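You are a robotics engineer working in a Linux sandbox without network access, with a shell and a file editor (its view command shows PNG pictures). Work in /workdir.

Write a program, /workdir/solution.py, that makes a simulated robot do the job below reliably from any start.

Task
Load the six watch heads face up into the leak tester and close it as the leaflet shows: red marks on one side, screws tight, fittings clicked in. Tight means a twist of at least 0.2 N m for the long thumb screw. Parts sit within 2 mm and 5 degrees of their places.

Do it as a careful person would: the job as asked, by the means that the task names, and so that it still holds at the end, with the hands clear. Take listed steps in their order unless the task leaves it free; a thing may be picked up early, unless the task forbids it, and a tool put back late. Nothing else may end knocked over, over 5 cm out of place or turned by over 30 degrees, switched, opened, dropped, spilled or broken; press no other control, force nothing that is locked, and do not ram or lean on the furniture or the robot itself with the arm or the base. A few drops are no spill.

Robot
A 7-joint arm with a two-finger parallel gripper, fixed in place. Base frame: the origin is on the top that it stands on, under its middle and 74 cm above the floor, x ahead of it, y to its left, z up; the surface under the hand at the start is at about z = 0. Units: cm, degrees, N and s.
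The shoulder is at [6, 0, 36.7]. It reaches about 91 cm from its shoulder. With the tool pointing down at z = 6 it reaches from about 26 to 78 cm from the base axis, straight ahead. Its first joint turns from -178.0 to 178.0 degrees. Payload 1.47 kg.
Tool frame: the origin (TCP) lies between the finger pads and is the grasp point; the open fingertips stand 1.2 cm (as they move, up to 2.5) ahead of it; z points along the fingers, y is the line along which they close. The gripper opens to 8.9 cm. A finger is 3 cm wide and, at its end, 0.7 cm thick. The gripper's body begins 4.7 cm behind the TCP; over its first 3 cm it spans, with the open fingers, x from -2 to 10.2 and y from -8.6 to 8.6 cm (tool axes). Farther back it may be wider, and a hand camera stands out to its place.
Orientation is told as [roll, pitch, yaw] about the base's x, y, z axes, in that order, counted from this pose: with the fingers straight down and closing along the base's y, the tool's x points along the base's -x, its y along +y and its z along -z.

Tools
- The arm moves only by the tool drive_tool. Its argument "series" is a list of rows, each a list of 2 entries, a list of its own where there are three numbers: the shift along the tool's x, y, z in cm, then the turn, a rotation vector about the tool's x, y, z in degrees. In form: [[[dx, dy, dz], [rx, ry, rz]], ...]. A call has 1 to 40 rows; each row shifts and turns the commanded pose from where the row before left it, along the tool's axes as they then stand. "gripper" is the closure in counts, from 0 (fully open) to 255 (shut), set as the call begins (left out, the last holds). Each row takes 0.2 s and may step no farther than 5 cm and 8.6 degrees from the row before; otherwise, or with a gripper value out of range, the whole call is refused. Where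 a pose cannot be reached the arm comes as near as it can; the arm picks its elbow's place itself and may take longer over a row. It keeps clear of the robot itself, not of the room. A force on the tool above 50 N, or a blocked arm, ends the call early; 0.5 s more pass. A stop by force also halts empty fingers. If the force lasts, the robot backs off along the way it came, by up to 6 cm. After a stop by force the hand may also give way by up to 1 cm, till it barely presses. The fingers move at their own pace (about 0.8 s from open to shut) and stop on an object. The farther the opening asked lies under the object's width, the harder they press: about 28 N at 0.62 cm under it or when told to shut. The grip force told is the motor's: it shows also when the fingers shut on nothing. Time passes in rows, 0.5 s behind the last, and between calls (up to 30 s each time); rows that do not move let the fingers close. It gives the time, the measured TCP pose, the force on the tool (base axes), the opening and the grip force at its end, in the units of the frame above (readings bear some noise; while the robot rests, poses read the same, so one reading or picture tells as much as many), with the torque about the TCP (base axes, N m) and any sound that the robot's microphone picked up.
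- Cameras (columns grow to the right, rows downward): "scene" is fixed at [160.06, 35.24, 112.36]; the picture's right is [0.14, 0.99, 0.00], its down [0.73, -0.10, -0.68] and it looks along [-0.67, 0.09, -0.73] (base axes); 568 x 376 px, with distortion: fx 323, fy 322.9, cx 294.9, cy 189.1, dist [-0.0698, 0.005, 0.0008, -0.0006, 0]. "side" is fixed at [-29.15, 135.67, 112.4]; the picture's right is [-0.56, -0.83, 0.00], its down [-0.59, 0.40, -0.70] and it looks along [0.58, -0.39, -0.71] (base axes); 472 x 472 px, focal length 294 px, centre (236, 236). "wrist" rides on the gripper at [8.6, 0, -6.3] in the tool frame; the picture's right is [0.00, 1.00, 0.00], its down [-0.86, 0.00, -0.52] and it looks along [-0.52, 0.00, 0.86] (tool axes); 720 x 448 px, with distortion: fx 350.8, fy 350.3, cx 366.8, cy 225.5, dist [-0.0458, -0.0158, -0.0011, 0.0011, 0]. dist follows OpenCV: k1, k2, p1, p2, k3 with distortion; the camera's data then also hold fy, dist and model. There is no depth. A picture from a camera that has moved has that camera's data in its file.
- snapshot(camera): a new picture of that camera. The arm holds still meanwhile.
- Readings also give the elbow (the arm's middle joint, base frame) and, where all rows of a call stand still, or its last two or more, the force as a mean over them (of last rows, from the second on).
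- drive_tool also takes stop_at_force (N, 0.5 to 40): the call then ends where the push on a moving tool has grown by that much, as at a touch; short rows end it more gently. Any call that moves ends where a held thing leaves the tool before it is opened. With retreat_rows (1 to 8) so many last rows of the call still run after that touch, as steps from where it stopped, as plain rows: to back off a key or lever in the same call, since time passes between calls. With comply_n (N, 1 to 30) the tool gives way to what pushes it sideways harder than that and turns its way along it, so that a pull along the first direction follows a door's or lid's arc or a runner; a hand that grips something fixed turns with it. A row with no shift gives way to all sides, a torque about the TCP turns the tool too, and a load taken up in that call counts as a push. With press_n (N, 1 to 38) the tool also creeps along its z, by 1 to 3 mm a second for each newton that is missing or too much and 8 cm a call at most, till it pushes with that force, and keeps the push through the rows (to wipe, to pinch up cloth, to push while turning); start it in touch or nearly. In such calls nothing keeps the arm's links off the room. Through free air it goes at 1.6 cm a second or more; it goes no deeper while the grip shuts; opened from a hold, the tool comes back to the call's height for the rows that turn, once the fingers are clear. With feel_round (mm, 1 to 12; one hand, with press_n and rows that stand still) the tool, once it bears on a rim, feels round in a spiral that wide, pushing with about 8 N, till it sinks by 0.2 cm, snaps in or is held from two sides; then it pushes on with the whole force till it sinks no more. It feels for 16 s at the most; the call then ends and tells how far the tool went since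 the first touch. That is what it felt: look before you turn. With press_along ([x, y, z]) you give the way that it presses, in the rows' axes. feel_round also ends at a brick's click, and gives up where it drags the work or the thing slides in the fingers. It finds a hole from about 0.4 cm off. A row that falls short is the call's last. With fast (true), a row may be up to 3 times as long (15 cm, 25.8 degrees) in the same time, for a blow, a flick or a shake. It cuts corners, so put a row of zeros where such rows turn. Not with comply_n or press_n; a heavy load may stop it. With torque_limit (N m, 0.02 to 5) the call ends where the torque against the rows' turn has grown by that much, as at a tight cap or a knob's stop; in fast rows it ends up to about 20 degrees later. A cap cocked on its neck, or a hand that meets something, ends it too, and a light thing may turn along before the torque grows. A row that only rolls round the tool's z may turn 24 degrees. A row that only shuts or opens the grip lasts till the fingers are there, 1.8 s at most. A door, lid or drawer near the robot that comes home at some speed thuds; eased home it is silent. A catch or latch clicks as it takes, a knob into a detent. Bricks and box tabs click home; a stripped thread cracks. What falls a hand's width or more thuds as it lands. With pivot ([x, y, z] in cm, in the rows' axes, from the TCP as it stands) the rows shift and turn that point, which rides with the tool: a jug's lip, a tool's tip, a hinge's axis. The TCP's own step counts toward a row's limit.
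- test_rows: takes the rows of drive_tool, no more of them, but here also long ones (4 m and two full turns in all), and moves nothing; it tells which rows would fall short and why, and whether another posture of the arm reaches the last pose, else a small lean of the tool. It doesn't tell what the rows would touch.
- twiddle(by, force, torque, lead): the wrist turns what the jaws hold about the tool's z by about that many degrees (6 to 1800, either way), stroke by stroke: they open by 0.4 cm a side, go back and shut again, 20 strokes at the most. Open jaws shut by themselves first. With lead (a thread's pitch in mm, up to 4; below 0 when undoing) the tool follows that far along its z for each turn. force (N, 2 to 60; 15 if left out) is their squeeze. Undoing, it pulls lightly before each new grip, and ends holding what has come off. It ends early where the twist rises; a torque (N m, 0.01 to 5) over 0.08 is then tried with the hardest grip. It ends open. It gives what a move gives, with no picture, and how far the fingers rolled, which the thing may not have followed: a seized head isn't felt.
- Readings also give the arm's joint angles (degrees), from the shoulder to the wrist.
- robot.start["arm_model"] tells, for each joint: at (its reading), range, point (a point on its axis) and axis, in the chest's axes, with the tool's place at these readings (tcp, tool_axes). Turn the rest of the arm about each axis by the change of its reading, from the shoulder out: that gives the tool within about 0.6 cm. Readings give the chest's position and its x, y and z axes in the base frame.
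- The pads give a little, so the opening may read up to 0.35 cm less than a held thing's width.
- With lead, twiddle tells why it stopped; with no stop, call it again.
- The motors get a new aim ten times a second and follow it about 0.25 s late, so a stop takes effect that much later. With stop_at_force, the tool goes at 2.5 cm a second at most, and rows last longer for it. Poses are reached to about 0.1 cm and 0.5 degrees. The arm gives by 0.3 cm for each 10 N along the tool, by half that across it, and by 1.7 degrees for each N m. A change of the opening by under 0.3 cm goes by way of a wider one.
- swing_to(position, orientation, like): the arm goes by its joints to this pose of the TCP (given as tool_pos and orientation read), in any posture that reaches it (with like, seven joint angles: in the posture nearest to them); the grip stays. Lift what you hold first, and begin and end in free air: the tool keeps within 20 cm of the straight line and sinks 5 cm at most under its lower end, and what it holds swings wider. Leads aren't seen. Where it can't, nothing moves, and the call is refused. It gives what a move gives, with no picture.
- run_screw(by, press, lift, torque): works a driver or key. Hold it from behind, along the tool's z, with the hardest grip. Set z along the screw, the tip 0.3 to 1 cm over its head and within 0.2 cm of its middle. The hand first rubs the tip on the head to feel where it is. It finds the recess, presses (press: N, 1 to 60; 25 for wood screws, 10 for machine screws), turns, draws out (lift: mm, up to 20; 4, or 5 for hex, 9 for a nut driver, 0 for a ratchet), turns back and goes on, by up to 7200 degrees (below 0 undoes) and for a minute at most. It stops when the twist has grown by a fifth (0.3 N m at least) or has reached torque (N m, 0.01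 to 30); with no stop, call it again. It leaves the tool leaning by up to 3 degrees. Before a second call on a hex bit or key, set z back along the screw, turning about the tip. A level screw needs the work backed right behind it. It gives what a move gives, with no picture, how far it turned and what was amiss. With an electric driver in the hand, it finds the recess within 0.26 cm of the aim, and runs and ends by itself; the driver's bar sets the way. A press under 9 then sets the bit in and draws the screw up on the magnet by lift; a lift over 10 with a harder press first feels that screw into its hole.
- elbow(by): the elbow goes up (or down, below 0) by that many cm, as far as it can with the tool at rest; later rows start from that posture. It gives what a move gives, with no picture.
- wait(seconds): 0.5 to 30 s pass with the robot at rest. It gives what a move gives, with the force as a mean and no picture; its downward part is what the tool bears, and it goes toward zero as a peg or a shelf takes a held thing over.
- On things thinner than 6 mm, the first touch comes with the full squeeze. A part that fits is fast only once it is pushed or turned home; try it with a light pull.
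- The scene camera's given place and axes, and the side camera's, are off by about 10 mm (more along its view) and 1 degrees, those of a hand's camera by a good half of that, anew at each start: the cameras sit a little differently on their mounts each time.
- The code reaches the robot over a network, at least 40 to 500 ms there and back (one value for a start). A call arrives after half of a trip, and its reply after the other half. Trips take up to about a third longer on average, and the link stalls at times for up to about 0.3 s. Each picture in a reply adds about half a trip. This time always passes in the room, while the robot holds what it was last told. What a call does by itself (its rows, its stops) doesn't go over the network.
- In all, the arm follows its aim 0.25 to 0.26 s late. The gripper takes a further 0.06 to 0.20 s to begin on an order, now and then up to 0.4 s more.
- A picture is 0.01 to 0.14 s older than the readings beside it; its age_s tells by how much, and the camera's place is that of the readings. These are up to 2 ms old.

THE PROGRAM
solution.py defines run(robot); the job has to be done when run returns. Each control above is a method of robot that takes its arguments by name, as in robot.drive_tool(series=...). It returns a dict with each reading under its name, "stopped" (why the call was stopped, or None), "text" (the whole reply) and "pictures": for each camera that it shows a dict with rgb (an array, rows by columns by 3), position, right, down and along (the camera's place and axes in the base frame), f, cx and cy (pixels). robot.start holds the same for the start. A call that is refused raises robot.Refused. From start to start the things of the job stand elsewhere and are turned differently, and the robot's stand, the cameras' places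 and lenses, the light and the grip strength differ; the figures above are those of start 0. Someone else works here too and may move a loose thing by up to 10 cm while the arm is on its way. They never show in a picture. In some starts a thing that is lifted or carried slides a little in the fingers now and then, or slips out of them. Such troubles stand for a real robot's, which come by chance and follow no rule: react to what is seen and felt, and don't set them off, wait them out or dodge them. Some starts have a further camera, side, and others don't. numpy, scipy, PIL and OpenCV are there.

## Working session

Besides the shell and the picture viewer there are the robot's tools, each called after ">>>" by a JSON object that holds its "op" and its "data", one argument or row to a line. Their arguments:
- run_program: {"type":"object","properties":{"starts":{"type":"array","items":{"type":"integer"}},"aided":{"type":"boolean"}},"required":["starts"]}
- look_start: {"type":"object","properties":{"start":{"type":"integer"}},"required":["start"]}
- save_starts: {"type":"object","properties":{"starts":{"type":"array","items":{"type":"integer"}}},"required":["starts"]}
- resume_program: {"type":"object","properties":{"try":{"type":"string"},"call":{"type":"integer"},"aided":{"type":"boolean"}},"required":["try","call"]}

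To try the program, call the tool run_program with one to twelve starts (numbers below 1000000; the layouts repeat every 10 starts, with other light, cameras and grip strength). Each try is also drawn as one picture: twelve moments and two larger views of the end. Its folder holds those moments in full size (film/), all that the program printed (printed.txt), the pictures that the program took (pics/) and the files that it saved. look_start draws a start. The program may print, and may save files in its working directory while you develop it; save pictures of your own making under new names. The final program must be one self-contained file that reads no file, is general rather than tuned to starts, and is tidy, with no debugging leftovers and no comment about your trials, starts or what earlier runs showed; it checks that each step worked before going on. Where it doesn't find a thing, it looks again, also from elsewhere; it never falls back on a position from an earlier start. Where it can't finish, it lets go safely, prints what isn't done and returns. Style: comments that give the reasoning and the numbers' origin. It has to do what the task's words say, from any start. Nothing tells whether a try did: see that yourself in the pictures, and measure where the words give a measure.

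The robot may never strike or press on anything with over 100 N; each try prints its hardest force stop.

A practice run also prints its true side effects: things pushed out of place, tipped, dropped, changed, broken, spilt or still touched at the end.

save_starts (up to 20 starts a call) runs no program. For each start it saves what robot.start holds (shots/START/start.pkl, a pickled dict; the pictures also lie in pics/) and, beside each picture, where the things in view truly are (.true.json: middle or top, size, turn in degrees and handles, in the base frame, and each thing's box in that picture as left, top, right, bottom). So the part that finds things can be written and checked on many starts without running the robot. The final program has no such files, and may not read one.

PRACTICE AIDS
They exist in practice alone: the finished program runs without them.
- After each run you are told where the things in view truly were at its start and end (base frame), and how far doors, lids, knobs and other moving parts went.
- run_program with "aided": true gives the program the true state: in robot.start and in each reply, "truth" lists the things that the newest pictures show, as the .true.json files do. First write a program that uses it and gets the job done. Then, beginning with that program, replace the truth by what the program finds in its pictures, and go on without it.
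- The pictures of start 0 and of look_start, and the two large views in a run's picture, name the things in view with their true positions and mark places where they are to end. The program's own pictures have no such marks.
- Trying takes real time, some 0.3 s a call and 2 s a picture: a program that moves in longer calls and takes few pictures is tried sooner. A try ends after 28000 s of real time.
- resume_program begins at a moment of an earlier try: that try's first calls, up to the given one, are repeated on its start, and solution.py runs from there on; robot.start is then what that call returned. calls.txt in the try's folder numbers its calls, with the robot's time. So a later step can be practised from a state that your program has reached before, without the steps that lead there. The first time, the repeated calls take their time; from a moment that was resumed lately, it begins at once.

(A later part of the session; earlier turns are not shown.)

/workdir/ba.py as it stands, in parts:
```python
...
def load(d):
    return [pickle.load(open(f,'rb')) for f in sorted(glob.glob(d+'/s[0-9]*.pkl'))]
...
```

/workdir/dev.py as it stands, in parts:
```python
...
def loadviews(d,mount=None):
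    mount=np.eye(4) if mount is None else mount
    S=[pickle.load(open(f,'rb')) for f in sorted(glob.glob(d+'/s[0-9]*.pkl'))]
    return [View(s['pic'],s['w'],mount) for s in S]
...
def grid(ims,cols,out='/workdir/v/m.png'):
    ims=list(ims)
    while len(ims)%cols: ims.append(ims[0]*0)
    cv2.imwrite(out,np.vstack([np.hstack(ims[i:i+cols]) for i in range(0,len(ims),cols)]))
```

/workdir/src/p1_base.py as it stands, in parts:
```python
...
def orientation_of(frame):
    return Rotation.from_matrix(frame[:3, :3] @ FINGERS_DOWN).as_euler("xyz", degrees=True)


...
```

```bash
cd /workdir; cat src/p2_vision.py
```

```text
# ----------------------------------------------------------------------------------------
# Outlines, and laying them over pictures
# ----------------------------------------------------------------------------------------

# Mixes of red, green and blue. An edge is told by the mix that falls from inside to outside.
LIGHT = np.array([1, 1, 1]) / 3
RED = np.array([1.0, -1, 0])
BLUE = np.array([-1.0, 0, 1])
GREEN = np.array([-1.0, 1, 0])
CREAM = np.array([0.7, 0.7, -0.7])
ANY = np.zeros(3)                               # any change of colour will do
ALL, NEAR, FAR = 0, 1, -1                       # the side, seen from the camera, where it shows


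class Outline:
    """The edges of a part in its own frame: z up, the origin under its middle."""

    def __init__(self):
        self.rows = np.zeros((0, 13))           # point, outward normal, tangent, mix, side
        self.flanks = []                        # upright cylinders whose sides show as edges
        self.solids = []                        # upright cylinders that hide what is behind

    def _add(self, points, normals, mix, side):
        n = len(points)
        self.rows = np.vstack([self.rows, np.c_[points, normals, np.cross(UP, normals),
                                                np.tile(mix, (n, 1)), np.full(n, side)]])
        return self

    def rim(self, centre, radius, mix, side=ALL, count=48):
        normals = np.array([on_circle(1, a) for a in np.arange(count) * 360 / count])
        return self._add(centre + radius * normals, normals, mix, side)

    def box(self, centre, half_x, half_y, mix, side=ALL, count=20):
        half = np.array([half_x, half_y, 0])
        for normal in np.array([[1, 0, 0], [0, 1, 0], [-1, 0, 0], [0, -1, 0]]):
            along = np.linspace(-0.85, 0.85, count)[:, None] * np.cross(UP, normal)
            self._add(centre + (normal + along) * half, np.tile(normal, (count, 1)), mix, side)
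        return self

    def post(self, x, y, radius, low, high, mix, count=48):
        """A cylinder of one colour: only its silhouette shows."""
        self.rim((x, y, high), radius, mix, FAR, count).rim((x, y, low), radius, mix, NEAR, count)
        return self.flank(x, y, radius, low, high, mix).solid(x, y, radius, low, high)

    def flank(self, x, y, radius, low, high, mix):
        self.flanks.append((x, y, radius, low, high, mix))
        return self

    def solid(self, x, y, radius, low, high):
        self.solids.append((x, y, radius, low, high))
        return self

    def seen_from(self, eye):
        """The rows that show from a point of the part's frame."""
        facing = np.sum(unit(eye - self.rows[:, :3]) * self.rows[:, 3:6], axis=1)
        rows = [self.rows[(self.rows[:, 12] == ALL) | (facing * self.rows[:, 12] > 0.02)]]
        for x, y, radius, low, high, mix in self.flanks:
            dx, dy = eye[0] - x, eye[1] - y
            distance = np.hypot(dx, dy)
            count = int(7 * (high - low) * distance / np.hypot(distance, eye[2] - high))
            for side in (1, -1) if distance > 2 * radius and count > 1 else ():
                angle = np.arctan2(dy, dx) + side * np.arccos(radius / distance)
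                normal = on_circle(1, np.degrees(angle))
                rows.append([np.r_[normal * radius + (x, y, z), normal, UP, mix, ALL]
                             for z in np.linspace(low + 0.1, high - 0.1, count)])
        rows = np.vstack(rows)
        return rows[~hidden(rows[:, :3], eye, self.solids, -0.03)]


def hidden(points, eye, solids, margin):
    """Which points lie behind one of the upright cylinders (x, y, radius, low, high)."""
    result = np.zeros(len(points), bool)
    ray = eye - points
    for x, y, radius, low, high in solids:
        enter, leave = [(z - points[:, 2]) / ray[:, 2] for z in (low, high - 0.02)]
        offset = (x, y) - points[:, :2]
        nearest = np.sum(offset * ray[:, :2], axis=1) / (np.sum(ray[:, :2] ** 2, axis=1) + 1e-9)
        nearest = np.clip(nearest, np.maximum(enter, 0), np.maximum(leave, 0))
        miss = np.linalg.norm(offset - nearest[:, None] * ray[:, :2], axis=1)
        result |= (leave > 0) & (miss < radius + margin)
    return result


class View:
    """A picture of the hand camera. `mount` is the camera's true pose within its told one; all
    views share this one array, so that the calibration also corrects earlier views."""

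    def __init__(self, picture, width, mount):
        self.rgb = picture["rgb"].astype(np.float32)
        self.lens = picture
        axes = np.array([picture["right"], picture["down"], picture["along"]]).T
        self.told = pose(picture["position"], Rotation.from_matrix(axes).as_matrix())
        self.tool = self.told @ inverse(CAMERA)
        self.mount = mount
        self.width = width

    @property
    def camera(self):
        return self.told @ self.mount

    def project(self, points, camera=None):
        """Pixels of base-frame points; far outside the picture for what is out of view."""
        local = carry(inverse(self.camera if camera is None else camera), points)
        depth = np.maximum(local[..., 2], 1e-3)
        x, y = local[..., 0] / depth, local[..., 1] / depth
        r2 = x * x + y * y
        k1, k2, p1, p2, k3 = self.lens["dist"]
        gain = 1 + r2 * (k1 + r2 * (k2 + r2 * k3))
        u = self.lens["f"] * (x * gain + 2 * p1 * x * y + p2 * (r2 + 2 * x * x))
        v = self.lens["fy"] * (y * gain + p1 * (r2 + 2 * y * y) + 2 * p2 * x * y)
        pixels = np.stack([u + self.lens["cx"], v + self.lens["cy"]], axis=-1)
        pixels[r2 > 2.2] = -1000                # past the corners the lens formula folds back
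        return pixels

    def free(self):
        """255 where the fingers do not cover the picture."""
        mask = np.zeros(self.rgb.shape[:2], np.uint8)
        mask[4:-4, 4:-4] = 255
        for side, profile in itertools.product((1, -1), (
                [(-0.05, -0.05), (0.95, -0.05), (-0.05, 4), (1.1, 4)],
                [(-0.05, 3), (2.0, 3), (-0.05, 5.5), (2.8, 5.5)])):
            corners = self.project(carry(self.tool, finger_outline(self.width, side, profile)))
            hull = cv2.convexHull(corners[corners[:, 0] > -999].astype(np.int32))
            if hull is not None:
                cv2.fillConvexPoly(mask, hull, 0)
        return cv2.erode(mask, np.ones((5, 5), np.uint8))

    def sample(self, pixels, image=None, method=cv2.INTER_LINEAR):
        pixels = pixels.astype(np.float32)
        return cv2.remap(self.rgb if image is None else image,
                         pixels[..., 0], pixels[..., 1], method)

    def colours(self, points):
        """The colours at those base-frame points that show."""
        pixels = self.project(np.asarray(points, float))[None]
        return self.sample(pixels)[0][self.sample(pixels, self.free())[0] == 255]

    def edges(self, outline, frame, reach, blockers):
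        """Searches `reach` pixels across each edge of the outline for the steepest fall of its
        colour mix. Gives the points, where they were seen, the search's direction, and how
        many points were in view."""
        eye = self.camera[:3, 3]
        rows = outline.seen_from(carry(inverse(frame), eye))
        points = carry(frame, rows[:, :3])
        pixels = self.project(points)
        shows = ~hidden(points, eye, blockers, 0.15)
        if len(rows):
            shows &= self.sample(pixels[None], self.free())[0] == 255
        rows, points, pixels = rows[shows], points[shows], pixels[shows]
        if not len(rows):
            return rows[:, :3], pixels, pixels, 0
        outward, along = [self.project(points + 0.01 * rows[:, k:k + 3] @ frame[:3, :3].T) - pixels
                          for k in (3, 6)]
        across = unit(along[:, ::-1] * (1, -1) + 1e-9)
        across *= np.sign(np.sum(across * outward, axis=1))[:, None]
        steps = np.arange(-reach - 2, reach + 2.01, 0.25)
        profile = self.sample(pixels[:, None] + steps[:, None] * across[:, None],
                              method=cv2.INTER_CUBIC)
        slope = 4 * gaussian_filter1d(profile, 2.5, axis=1, order=1)     # levels per pixel
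        mix = rows[:, None, 9:12]
        fall = np.where(mix.any(axis=2), -np.sum(slope * mix, axis=2),
                        np.linalg.norm(slope, axis=2) / 1.7)
        fall *= 1 - 0.4 * (steps / (reach + 2)) ** 2                     # nearer edges first
        best = np.argmax(fall[:, 8:-8], axis=1) + 8
        before, peak, after = [fall[np.arange(len(best)), best + k] for k in (-1, 0, 1)]
        found = (peak >= before) & (peak >= after) & (peak > 3)          # grain stays under 3
        offset = steps[best] + 0.125 * (before - after) / np.minimum(before - 2 * peak + after, -1e-6)
        seen = pixels + offset[:, None] * across
        return rows[found, :3], seen[found], across[found], len(rows)


def slide(direction, spread):
    """A way in which a fit may move a part, scaled to how far it is likely to."""
    return np.r_[np.asarray(direction) * spread, 0, 0, 0]


def swivel(axis, spread, lever=np.zeros(3)):
    """The same for a turn; `lever` runs from the pivot to the part's origin."""
    return np.r_[np.cross(np.radians(axis * spread), lever), axis * spread]


def nudged(frame, twist):
    return pose(frame[:3, 3] + twist[:3], turn(twist[3:]) @ frame[:3, :3])


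LEVEL = [slide((1, 0, 0), 2), slide((0, 1, 0), 2)]
SPIN = [swivel(UP, 10)]
HEIGHT = [slide(UP, 1)]
LEAN = [swivel(axis, 5) for axis in np.eye(3)[:2]]


class Fit:
    """Moves an outline along `freedoms` until it lies on the edges in the views. With
    `calibrate`, the camera's mount is fitted too. `match` is the share of the points in view
    that end within a pixel of an edge; `count` is the number of points in view."""

    def __init__(self, outline, frame, views, freedoms, reaches=(6, 3, 2), blockers=(),
                 calibrate=False):
        twists = np.array(freedoms).reshape(-1, 6)
        mount = views[0].mount
        first_mount = mount.copy()

        def state(x):
            # The data sheet has the mount off by about 0.6 cm and 0.6 degrees.
            return (nudged(frame, x[:len(twists)] @ twists),
                    nudged(first_mount, 0.6 * x[len(twists):]) if calibrate else first_mount)

        def misses(x):
            part, camera = state(x)
            return np.concatenate([
                np.sum((view.project(carry(part, points), view.told @ camera) - seen) * across, 1)
                for view, (points, seen, across, _) in zip(views, edges)])

        x = np.zeros(len(twists) + 6 * calibrate)
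        for reach in reaches:
            edges = [view.edges(outline, state(x)[0], reach, blockers) for view in views]
            for _ in range(4 if len(x) else 0):
                # Gauss-Newton with Cauchy weights. Neighbouring points err together, so each
                # counts as good to a pixel only, against the freedoms' likely spread.
                miss = misses(x)
                slopes = np.array([(misses(x + 1e-3 * e) - miss) / 1e-3 for e in np.eye(len(x))])
                weighted = slopes / (1 + (miss / max(0.4, reach / 4)) ** 2)
                x -= np.linalg.solve(weighted @ slopes.T + np.eye(len(x)), weighted @ miss + x)
            mount[:] = state(x)[1]
        self.frame = state(x)[0]
        self.count = sum(edge[3] for edge in edges)
        self.match = np.sum(np.abs(misses(x)) < 1) / max(self.count, 1)


def ring_places(views, height, rings, limit):
    """The likeliest places of a round part. Each view is laid flat on the plane at `height`,
    where the part's rings (radius, colour mix) are true circles. A place scores by the share
    of them along which the mix falls outward, averaged over the views that show it."""
    cell = 0.15
    eyes = np.array([view.camera[:2, 3] for view in views])
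    xs, ys = [np.arange(eyes[:, k].min() - 42, eyes[:, k].max() + 42, cell) for k in (0, 1)]
    grid = np.dstack(np.meshgrid(xs, ys) + (np.full((len(ys), len(xs)), height),))
    total, cover = np.zeros((2,) + grid.shape[:2], np.float32)
    for view in views:
        pixels = view.project(grid)
        shows = (view.sample(pixels, view.free()) == 255).astype(np.float32)
        shows *= np.linalg.norm(grid - view.camera[:3, 3], axis=2) < 60  # too coarse beyond
        flat = cv2.GaussianBlur(view.sample(pixels), (0, 0), 1.0)
        for radius, mix in rings:
            span = np.arange(-int(radius / cell) - 3, int(radius / cell) + 4) * cell
            offsets = np.meshgrid(span, span)
            distance = np.hypot(*offsets) + 1e-6
            band = np.exp(-((distance - radius) / cell) ** 2)
            band /= band.sum() * len(rings)
            tone = flat @ mix.astype(np.float32)
            slopes = [cv2.Sobel(tone, -1, 1 - k, k, scale=1 / 8) for k in (0, 1)]
            weight = shows / np.sqrt(slopes[0] ** 2 + slopes[1] ** 2 + 3 ** 2)
            for slope, offset in zip(slopes, offsets):
                total -= cv2.filter2D(slope * weight, -1, band * offset / distance)
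            cover += cv2.filter2D(shows, -1, band)
    score = total / (cover + 0.4)               # a place barely seen must not win by chance
    places = []
    for _ in range(limit):
        row, column = np.unravel_index(np.argmax(score), score.shape)
        if score[row, column] < 0.25:
            break
        places.append(grid[row, column])
        cv2.circle(score, (int(column), int(row)), int(1.5 * rings[0][0] / cell), 0, -1)
    return places
```

```bash
cd /workdir; cat src/p3_parts.py; cat dev.py; cat t3.py; cat lib1.py
```

```text
# ----------------------------------------------------------------------------------------
# The parts. Their sizes were measured from close pictures, to about 0.2 mm.
# ----------------------------------------------------------------------------------------

TRAY = 0.6                                      # the trays' top
FLOOR = 1.2                                     # the top of the tester's base plate
CORNERS = [(5.4, 5.4), (-5.4, -5.4), (5.4, -5.4), (-5.4, 5.4)]      # screws, crosswise
BUSH_TOP = 2.35
POCKETS = [on_circle(2.87, angle, 0.3) for angle in (90, 210, 330)]  # in a rack's frame
RACK_STEP = 1.8                                 # a rack's hub carries the next rack this high
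TUBE_HEIGHT = 5.0
LID_UNDER, LID_TOP = 0.6, 1.6                   # the lid's plate, over its spigot's end


class Kind:
    """What is known of one kind of part.
    rest: the height of its foot in the tray. solids: (radius, top) cylinders round it.
    rings: (height over its foot, [(radius, mix)]) by which it is searched for.
    marks: points whose `mark_mix` is highest at the right yaw, which repeats by `period`."""

    def __init__(self, name, number, rest, outline, rings, solids, marks=(), mark_mix=None,
                 period=None):
        self.name, self.number, self.rest, self.outline = name, number, rest, outline
        self.rings, self.solids = rings, solids
        self.marks, self.mark_mix, self.period = np.array(marks), mark_mix, period
        self.freedoms = LEVEL + (SPIN if period else [])


def base_kind():
    """Its frame has the red mark on the -x side, as the lid's has."""
    outline = Outline().box((0, 0, FLOOR), 7.45, 7.45, BLUE, FAR)
    outline.box((-6.85, 0, FLOOR), 0.43, 2.2, RED, count=8)
    outline.rim((0, 0, 1.78), 5.68, LIGHT, NEAR, 90).rim((0, 0, FLOOR), 5.68, LIGHT, FAR, 90)
    outline.rim((0, 0, 1.78), 6.07, -LIGHT, FAR, 90).rim((0, 0, FLOOR), 6.07, -LIGHT, NEAR, 90)
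    for x, y in CORNERS:
        outline.rim((x, y, BUSH_TOP), 0.76, -BLUE, FAR, 20).solid(x, y, 0.76, FLOOR, BUSH_TOP)
    marks = [(-6.85, y, FLOOR) for y in np.linspace(-2.2, 2.2, 9)]
    return Kind("tester base", 1, 0, outline, (1.5, [(5.6, LIGHT), (6.15, -LIGHT)]),
                [(10.5, BUSH_TOP)], marks, RED, 360)


def rack_kind():
    """Its three-cornered socket is turned like the base's peg at the same yaw."""
    outline = Outline().rim((0, 0, 0.3), 5.04, CREAM, count=120).solid(0, 0, 0.8, 0.3, 2.2)
    marks = []
    for pocket in POCKETS:
        outline.rim(pocket, 1.99, LIGHT, FAR)   # the shaded inner wall of a pocket
        marks += [pocket + on_circle(2.04, angle, 0.1) for angle in range(0, 360, 12)]
    return Kind("watch rack", 2, TRAY, outline, (0.3, [(5.04, CREAM)]),
                [(5.05, 0.55), (0.8, 2.4)], marks, -LIGHT, 120)


def head_kind():
    """The orange ring shows only on the face."""
    outline = Outline().rim((0, 0, 0.97), 1.69, RED).rim((0, 0, 0.97), 1.455, -RED)
    outline.rim((0, 0, 0.83), 1.925, -LIGHT, FAR).rim((0, 0, 0.05), 1.925, -LIGHT, NEAR)
    return Kind("watch head", 6, 1.05, outline, (0.97, [(1.75, RED), (1.4, -RED)]), [(1.95, 1.05)])


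def tube_kind():
    outline = Outline().rim((0, 0, 0), 5.25, -GREEN, FAR, 120).rim((0, 0, 0), 5.6, GREEN, NEAR, 120)
    outline.rim((0, 0, TUBE_HEIGHT), 5.6, GREEN, FAR, 120)
    outline.rim((0, 0, TUBE_HEIGHT), 5.25, -GREEN, NEAR, 120)
    outline.flank(0, 0, 5.6, 0, TUBE_HEIGHT, GREEN)
    return Kind("chamber tube", 1, TRAY, outline, (TUBE_HEIGHT, [(5.6, GREEN)]), [(5.6, TUBE_HEIGHT)])


def lid_kind():
    outline = Outline().box((0, 0, LID_TOP), 6.59, 6.59, BLUE, FAR, 30)
    outline.box((0, 0, LID_UNDER), 6.59, 6.59, BLUE, NEAR, 30)
    outline.box((-6.0, 0, LID_TOP), 0.45, 2.2, RED, count=8)
    outline.rim((0, 0, 3.2), 1.61, -BLUE, FAR).solid(0, 0, 1.6, LID_TOP, 3.2)
    for x, y in CORNERS:
        outline.rim((x, y, LID_TOP), 0.35, -BLUE, count=12)
    for x in (-4, 4):
        outline.rim((x, 0, LID_TOP), 1.29, -BLUE, count=30).solid(x, 0, 0.76, LID_TOP, 2.6)
    marks = [(-6.0, y, LID_TOP) for y in np.linspace(-2.2, 2.2, 9)]
    return Kind("lid", 1, TRAY, outline, (3.2, [(1.61, -BLUE)]), [(9.3, LID_TOP), (4.8, 3.2)],
                marks, RED, 360)


def screw_kind():
    outline = Outline().post(0, 0, 1.26, 6.0, 7.0, -LIGHT)
    return Kind("thumb screw", 4, 0.8, outline, (6.8, [(1.3, -LIGHT)]), [(1.3, 7.1)])


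def pump_kind():
    outline = Outline().post(0, 0, 1.18, 7.1, 7.6, -LIGHT).flank(0, 0, 0.9, 1.8, 6.5, -LIGHT)
    return Kind("hand pump", 1, 0.8, outline, (7.5, [(1.2, -LIGHT)]), [(1.2, 7.9)])


def valve_kind():
    outline = Outline().post(0, 0, 0.86, 1.5, 2.8, RED)
    return Kind("bleed valve", 1, 0.8, outline, (2.6, [(0.9, RED)]), [(0.9, 2.9)])


def gauge_kind():
    outline = Outline().rim((0, 0, 3.12), 1.98, LIGHT, count=72)
    return Kind("pressure gauge", 1, 0.8, outline, (3.12, [(2.0, LIGHT)]), [(2.1, 3.2)])


BASE, RACK, HEAD, TUBE, LID = base_kind(), rack_kind(), head_kind(), tube_kind(), lid_kind()
SCREW, PUMP, VALVE, GAUGE = screw_kind(), pump_kind(), valve_kind(), gauge_kind()


def best_yaw(kind, place, views):
    """The yaw, to 2 degrees, at which a part's marks show best."""
    yaws = np.arange(0, kind.period, 2.0)
    points = np.array([carry(upright(place, yaw), kind.marks) for yaw in yaws])
    score = np.zeros(len(yaws))
    for view in views:
        pixels = view.project(points)
        shows = view.sample(pixels, view.free()) == 255
        if shows.any():
            tone = view.sample(pixels) @ kind.mark_mix
            score += np.sum((tone - np.median(tone[shows])) * shows, axis=1)
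    return yaws[np.argmax(score)]


def search(kind, views, rest=None, reaches=(6, 3, 2)):
    """Fits of the kind's outline at its likeliest places in the views, the best first."""
    rest = kind.rest if rest is None else rest
    height, rings = kind.rings
    fits = []
    for place in ring_places(views, rest + height, rings, kind.number + 4):
        place = place - UP * height
        frame = upright(place, best_yaw(kind, place, views) if kind.period else 0)
        fits.append(Fit(kind.outline, frame, views, kind.freedoms, reaches))
    return sorted(fits, key=lambda fit: -fit.match)


import pickle,glob,time
exec(''.join(open(f'/workdir/src/{f}').read() for f in ('p1_base.py','p2_vision.py','p3_parts.py')))
np.set_printoptions(suppress=True,precision=3,linewidth=160)
def loadviews(d,mount=None):
    mount=np.eye(4) if mount is None else mount
    S=[pickle.load(open(f,'rb')) for f in sorted(glob.glob(d+'/s[0-9]*.pkl'))]
    return [View(s['pic'],s['w'],mount) for s in S]
def show(f): return f'{f.frame[:3,3]} yaw {yaw_of(f.frame):.2f} lean {lean_of(f.frame):.2f} match {f.match:.2f} n {f.count}'
def overlay(view,items,sc=2,crop=None,blockers=()):
    im=cv2.resize(view.rgb[:,:,::-1].astype(np.uint8),None,fx=sc,fy=sc,interpolation=cv2.INTER_CUBIC)
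    allq=[]
    for o,fr in items:
        rows=o.seen_from(carry(inverse(fr),view.camera[:3,3])); q=view.project(carry(fr,rows[:,:3])); allq.append(q[q[:,0]>-999])
        for p in ((q+.5)*sc-.5): cv2.circle(im,(int(round(p[0])),int(round(p[1]))),1,(255,0,255),-1)
        pts,seen,ac,n=view.edges(o,fr,2,blockers)
        for p in ((seen+.5)*sc-.5): cv2.circle(im,(int(round(p[0])),int(round(p[1]))),1,(0,255,0),-1)
    if crop:
        c=(np.vstack(allq).mean(0)*sc).astype(int); c=np.clip(c,crop//2,np.array(im.shape[1::-1])-crop//2)
        im=im[c[1]-crop//2:c[1]+crop//2,c[0]-crop//2:c[0]+crop//2]
    return im
def grid(ims,cols,out='/workdir/v/m.png'):
    ims=list(ims)
    while len(ims)%cols: ims.append(ims[0]*0)
    cv2.imwrite(out,np.vstack([np.hstack(ims[i:i+cols]) for i in range(0,len(ims),cols)]))
from dev import *
V=loadviews('runs/005_start2')
t=time.time(); F=search(BASE,V[:1],reaches=(10,6,3,2)); print(time.time()-t,[show(f) for f in F])
f=F[0]
t=time.time(); f=Fit(BASE.outline,f.frame,[V[i] for i in(0,1,4,6,8,9)],BASE.freedoms+HEIGHT,(30,20,12,6,3,2,2),calibrate=True); print(time.time()-t,show(f),V[0].mount[:3,3],turn_vector(V[0].mount[:3,:3]))
VS=[V[i] for i in (0,1,2,3,11,15,20,21,22)]
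for k in (RACK,HEAD,TUBE,LID,SCREW,PUMP,VALVE,GAUGE):
    t=time.time(); F=search(k,VS); print(k.name,time.time()-t)
    for f in F: print('   ',show(f))
import numpy as np, cv2, json, pickle
from scipy.spatial.transform import Rotation as Rot
np.set_printoptions(suppress=True,precision=3,linewidth=160)
R0=np.diag([-1.,1,-1])
def rpy2R(o): return Rot.from_euler('xyz',o,degrees=True).as_matrix()@R0
def R2rpy(R): return Rot.from_matrix(R@R0).as_euler('xyz',degrees=True)
def wrap(a): return (a+180)%360-180
CAMP=np.array([8.6,0,-6.3]); CAMA=np.array([-0.5179,0,0.8555])
AX=np.array([6.,0])
def azim(p): return np.degrees(np.arctan2(p[1]-AX[1],p[0]-AX[0]))
def tip(w): return 5.5*np.sqrt(1-((w/2-0.9)/5.5)**2)-2.99
def counts(w):
    a=np.arcsin((w/2-0.9)/5.5); return int(np.clip(round((np.radians(40.15)-a)/0.85*255),0,255))
class Arm:
    def __init__(s,robot):
        s.r=robot; s.last=robot.start; s.sync(); s.n=0
    def sync(s):
        s.p=np.array(s.last['tool_pos']); s.o=np.array(s.last['orientation'],float)
    def path(s,p,o,step,ang,line=False):
        p=np.array(p,float); o=np.array(o,float)
        a0=azim(s.p); a1=a0+wrap(azim(p)-a0)
        j7=s.last['joint angles'][6]
        h0=-j7+wrap(s.o[2]-a0-180+j7); h1=wrap(o[2]-a1-180)
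        r0=np.linalg.norm(s.p[:2]-AX); r1=np.linalg.norm(p[:2]-AX)
        def at(t):
            a=a0+(a1-a0)*t; r=r0+(r1-r0)*t
            q=s.p+(p-s.p)*t
            if not line: q[:2]=AX+r*np.array([np.cos(np.radians(a)),np.sin(np.radians(a))])
            oo=s.o+(o-s.o)*t; oo[2]=a+180+h0+(h1-h0)*t
            return q,rpy2R(oo)
        n=1
        while True:
            P=[at(i/n) for i in range(n+1)]
            rows=[[(A[1].T@(B[0]-A[0])).tolist(),np.degrees(Rot.from_matrix(A[1].T@B[1]).as_rotvec()).tolist()] for A,B in zip(P,P[1:])]
            if max(np.linalg.norm(r[0]) for r in rows)<=step and max(np.linalg.norm(r[1]) for r in rows)<=ang and n>=abs(h1-h0)/30: return rows
            n+=1
    def go(s,p,o,step=4.0,ang=8.0,line=False,quiet=False,**k):
        rows=s.path(p,o,step,ang,line)
        for i in range(0,len(rows),40):
            s.last=s.r.drive_tool(series=rows[i:i+40],**k)
        s.p=np.array(p,float); s.o=np.array(o,float)
        e=np.array(s.last['tool_pos'])-s.p
        if not quiet: print('go',np.round(p,2),np.round(o,1),'err',e.round(2),wrap(np.array(s.last['orientation'])-o).round(1),s.last['stopped'],s.last['joint angles'],s.last['ft_force'],s.last['grip_width'])
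        if s.last['stopped'] or np.linalg.norm(e)>0.5: print(s.last['text']); s.sync()
        return s.last
    def snap(s,name=None,cam='wrist'):
        s.last=s.r.wait(seconds=0.5)
        r=s.r.snapshot(camera=cam)
        pic=r['pictures'][cam]
        if name is None: name='s%02d'%s.n
        s.n+=1
        pickle.dump(dict(pic=pic,pos=s.last['tool_pos'],ori=s.last['orientation'],w=s.last['grip_width'],q=s.last['joint angles'],truth=r.get('truth')),open(f'{name}.pkl','wb'))
        return r
    def view(s,target,dist,yaw,pitch,off=0):
        R=rpy2R([0,pitch,yaw])
        ray=CAMA*np.cos(np.radians(off))+np.array([0.8555,0,0.5179])*np.sin(np.radians(off))
        p=np.array(target,float)-R@(CAMP+dist*ray)
        s.go(p,[0,pitch,yaw]); return s.snap()
```

```bash
cd /workdir; ls runs runs/005_start2 start0/pics | head -90; python3 -c "
import pickle
s=pickle.load(open('shots/0/start.pkl','rb'))
print(s.keys()); print(s['arm_model']); print(s['text'])"; cat shots/2/pics/*scene*.true.json | head -c 3000
```

```text
runs:
002_start0
003_start0
004_start0
005_start2
006_start18
007_start18

runs/005_start2:
calls.txt
film
film.png
m.npy
m2.npy
pics
printed.txt
s00.pkl
s01.pkl
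s02.pkl
s03.pkl
s04.pkl
s05.pkl
s06.pkl
s07.pkl
s08.pkl
s09.pkl
s10.pkl
s11.pkl
s12.pkl
s13.pkl
s14.pkl
s15.pkl
s16.pkl
s17.pkl
s18.pkl
s19.pkl
s20.pkl
s21.pkl
s22.pkl
s23.pkl
s24.pkl
s25.pkl
s26.pkl
s27.pkl
s28.pkl
s29.pkl
s30.pkl
s31.pkl
scene.pkl
side.pkl
solution.py

start0/pics:
000_scene.json
000_scene.png
000_side.json
000_side.png
000_wrist.json
000_wrist.png
dict_keys(['stopped', 'text', 'time', 'tool_pos', 'orientation', 'ft_force', 'wrist_torque', 'grip_width', 'finger_force', 'joint angles', 'elbow', 'chest position', 'chest axes', 'pictures', 'arm_model'])
{'at': [-44.45, -1.02, 2.73, 117.59, 0.04, 63.43, 138.25], 'range': [[-175.0, 175.0], [-116.0, 118.0], [-175.0, 175.0], [-3.0, 181.0], [-175.0, 175.0], [-95.0, 178.0], [-175.0, 175.0]], 'point': [[6.0, 0.0, 0.0], [6.0, 0.0, 0.0], [5.63, 0.37, 29.3], [9.55, -3.13, 29.39], [34.99, -25.82, 21.0], [34.99, -25.82, 21.0], [40.66, -30.88, 11.3]], 'axis': [[0.0, 0.0, 1.0], [0.7003, 0.7139, 0.0], [-0.0127, 0.0125, 0.9998], [0.6655, 0.7464, -0.0008], [0.6674, -0.5955, -0.4473], [0.6657, 0.7462, -0.0001], [-0.0001, -0.0001, -1.0]], 'slides': [False, False, False, False, False, False, False], 'tcp': [40.66, -30.89, -3.68], 'tool_axes': [[-1.0, -0.0002, 0.0001], [-0.0002, 1.0, -0.0001], [-0.0001, -0.0001, -1.0]]}
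time: 0.0
tool_pos: [40.66, -30.88, 33.04]
orientation: [0.0, 0.0, 0.0]
ft_force: [-0.1, 0.2, -0.3]
wrist_torque: [-0.03, -0.01, -0.01]
grip_width: 8.87
finger_force: 0.0
joint angles: [-44.4, -1.0, 2.7, 117.6, 0.0, 63.4, 138.3]
elbow: [9.54, -3.27, 65.96]
chest position: [-0.01, -0.01, 36.71]
chest axes: [[1.0, 0.0, 0.0], [0.0, 1.0, 0.0], [0.0, 0.0, 1.0]]
{"time_s": 0.0, "things": [{"name": "round watch rack", "centre": [0.7, -46.5, 1.8], "size": [10.1, 10.1, 2.4], "yaw": 1.0, "tilt": 0, "foot_top_z": [0.6, 3.0], "box": [396, 140, 415, 155]}, {"name": "round watch rack", "centre": [15.1, -46.3, 1.8], "size": [10.1, 10.1, 2.4], "yaw": 1.0, "tilt": 0, "foot_top_z": [0.6, 3.0], "box": [401, 161, 421, 177]}, {"name": "clear chamber tube", "centre": [15.9, -31.7, 3.1], "size": [11.2, 11.2, 5.0], "yaw": 1.0, "tilt": 0, "foot_top_z": [0.6, 5.6], "box": [429, 155, 454, 178]}, {"name": "blue chamber lid", "centre": [0.3, -31.9, 2.2], "size": [13.2, 13.2, 3.2], "yaw": 1.0, "tilt": 0, "foot_top_z": [0.6, 3.8], "box": [417, 136, 448, 156]}, {"name": "sealed watch head", "centre": [51.8, -50.7, 1.5], "size": [3.9, 3.9, 1.0], "yaw": 68.0, "tilt": 0, "foot_top_z": [1.0, 2.1], "box": [414, 228, 423, 237]}, {"name": "sealed watch head", "centre": [59.3, -51.1, 1.5], "size": [3.9, 3.9, 1.0], "yaw": 91.0, "tilt": 0, "foot_top_z": [1.0, 2.1], "box": [417, 243, 427, 252]}, {"name": "sealed watch head", "centre": [66.7, -51.4, 1.5], "size": [3.9, 3.9, 1.0], "yaw": 114.0, "tilt": 0, "foot_top_z": [1.0, 2.1], "box": [419, 259, 430, 269]}, {"name": "sealed watch head", "centre": [52.1, -43.8, 1.5], "size": [3.9, 3.9, 1.0], "yaw": 137.0, "tilt": 0, "foot_top_z": [1.0, 2.1], "box": [429, 229, 439, 237]}, {"name": "sealed watch head", "centre": [59.5, -44.1, 1.5], "size": [3.9, 3.9, 1.0], "yaw": 160.0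, "tilt": 0, "foot_top_z": [1.0, 2.1], "box": [433, 244, 442, 253]}, {"name": "sealed watch head", "centre": [67.0, -44.4, 1.5], "size": [3.9, 3.9, 1.0], "yaw": -177.0, "tilt": 0, "foot_top_z": [1.0, 2.1], "box": [436, 260, 447, 270]}, {"name": "long thumb screw", "centre": [51.8, -29.0, 4.4], "size": [2.6, 2.6, 7.1], "yaw": -2.0, "tilt": 0, "foot_top_z": [0.8, 7.9], "box": [468, 222, 475, 228]}, {"name": "long thumb screw", "centre": [57.4, -29.3, 4.4], "size": [2.6, 2.6, 7.1], "yaw": -2.0, "tilt": 0, "foot_top_z": [0.8, 7.9], "box": [472, 234, 479, 240]}, {"name": "long thumb screw", "centre": [63.0, -29.5, 4.4], "size": [2.6, 2.6, 7.1], "yaw": -2.0, "tilt": 0, "foot_top_z": [0.8, 7.9], "box": [476, 246, 483, 252]}, {"name": "long thumb screw", "centre": [68.6, -29.7, 4.4], "size": [2.6, 2.6, 7.1], "yaw": -2.0, "tilt": 0, "foot_top_z": [0.8, 7.9], "box": [479, 258, 487, 265]}, {"name": "pressure gauge", "centre": [59.9, -36.4, 2.4], "size": [4.2, 4.2, 3.2], "yaw": -2.0, "tilt": 0, "foot_top_z": [0.8, 4.0], "box": [451, 242, 462, 252]}, {"name": "red bleed valve", "centre": [52.4, -36.1, 2.3], "size": [1.8, 1.8, 2.9], "yaw": -2.0, "tilt": 0, "foot_top_z": [0.8, 3.7]}]}
```

View /workdir/start0/pics/000_side.png

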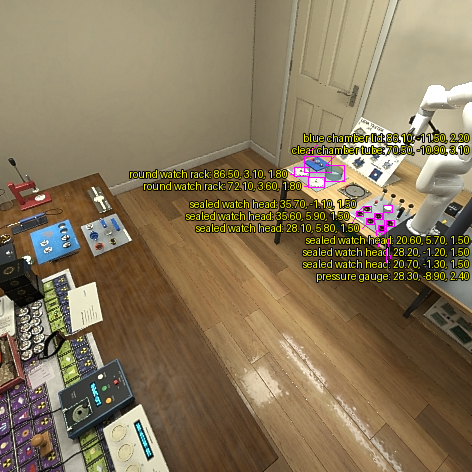

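View /workdir/start0/pics/000_wrist.png

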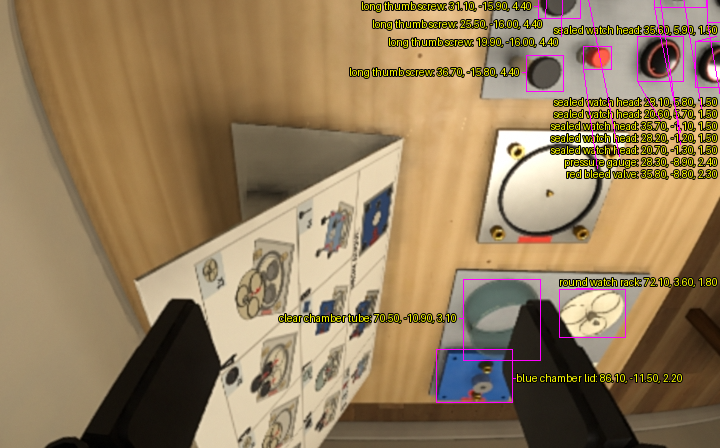

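```bash
cd /workdir; cat > t4.py <<'E'
from dev import *
V=loadviews('runs/005_start2')
grid([cv2.resize(v.rgb[:,:,::-1].astype(np.uint8),None,fx=0.66,fy=0.66,interpolation=cv2.INTER_AREA) for v in [V[i] for i in (0,1,2,3,11,13,15,17,20,22,25,28)]],3)
for i,v in enumerate(V): print(i,v.tool[:3,3],orientation_of(v.tool),v.width)
E
python3 t4.py
```

```text
0 [ 40.946 -34.315  31.648] [-0.013 30.756 29.873] 8.89
1 [ 30.217 -33.006  21.498] [  0.072  31.032 129.96 ] 8.89
2 [ 29.482 -42.175  21.487] [  -0.134   30.911 -140.12 ] 8.89
3 [ 34.447 -33.344  22.109] [ -0.116   0.141 -90.138] 8.89
4 [ 38.328 -38.104  20.269] [ -0.04    0.075 179.791] 8.89
5 [ 34.497 -41.858  20.309] [-0.166 -0.196 90.007] 8.89
6 [ 30.705 -37.936  20.213] [-0.051  0.046 -0.005] 8.89
7 [ 40.29  -38.085  11.622] [ 0.04  30.981  0.012] 8.89
8 [ 33.493 -36.448  13.056] [ -0.118  10.048 119.946] 8.89
9 [ 33.527 -39.55   12.954] [  -0.087    9.912 -120.193] 8.89
10 [ 31.718 -33.246   7.645] [ -0.041  31.217 120.01 ] 8.89
11 [ 14.165 -40.681   9.062] [  0.073  31.251 100.117] 8.89
12 [ 12.48  -46.723  10.684] [  -0.138    9.987 -170.105] 8.89
13 [ 14.478 -46.343  10.672] [ -1.543  10.959 115.811] 8.89
14 [ 14.45  -46.395  10.614] [ -3.149   8.449 113.854] 8.89
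15 [ 15.002 -26.132  14.152] [ -0.033  30.976 100.056] 8.89
16 [ 15.151 -26.528  14.252] [  0.284  28.605 106.787] 8.89
17 [ 12.608 -26.991  13.872] [  0.888  28.863 103.747] 8.89
18 [ 12.608 -27.001  13.872] [  0.888  28.863 103.744] 8.89
19 [ 12.376 -27.157  13.85 ] [  0.764  28.379 103.172] 8.89
20 [  2.271 -31.943  12.629] [ 0.29  10.181 -0.195] 8.89
21 [ 54.137 -34.9    22.973] [ -0.354  30.832 149.549] 8.89
22 [ 59.861 -42.183  21.651] [ 0.119 -0.337 89.705] 8.89
23 [ 59.539 -38.479  19.171] [  -0.209    9.778 -160.343] 8.89
24 [ 51.135 -44.56    7.865] [ -0.379  30.528 149.52 ] 8.89
25 [ 55.781 -45.675   9.977] [ 0.415 -0.315 89.692] 8.89
26 [ 57.901 -32.256  14.953] [ -0.355  30.688 149.686] 8.89
27 [ 62.957 -38.816  17.921] [  0.403 -10.248  89.932] 8.89
28 [ 50.549 -32.254  14.01 ] [ -0.226  19.602 149.773] 8.89
29 [ 53.939 -37.194  16.025] [  0.18  -10.036  89.705] 8.89
30 [ 53.952 -37.157  16.02 ] [  0.174 -10.365  89.754] 3.7
31 [ 53.954 -37.156  16.001] [  0.176 -10.373  89.744] 0.0
```

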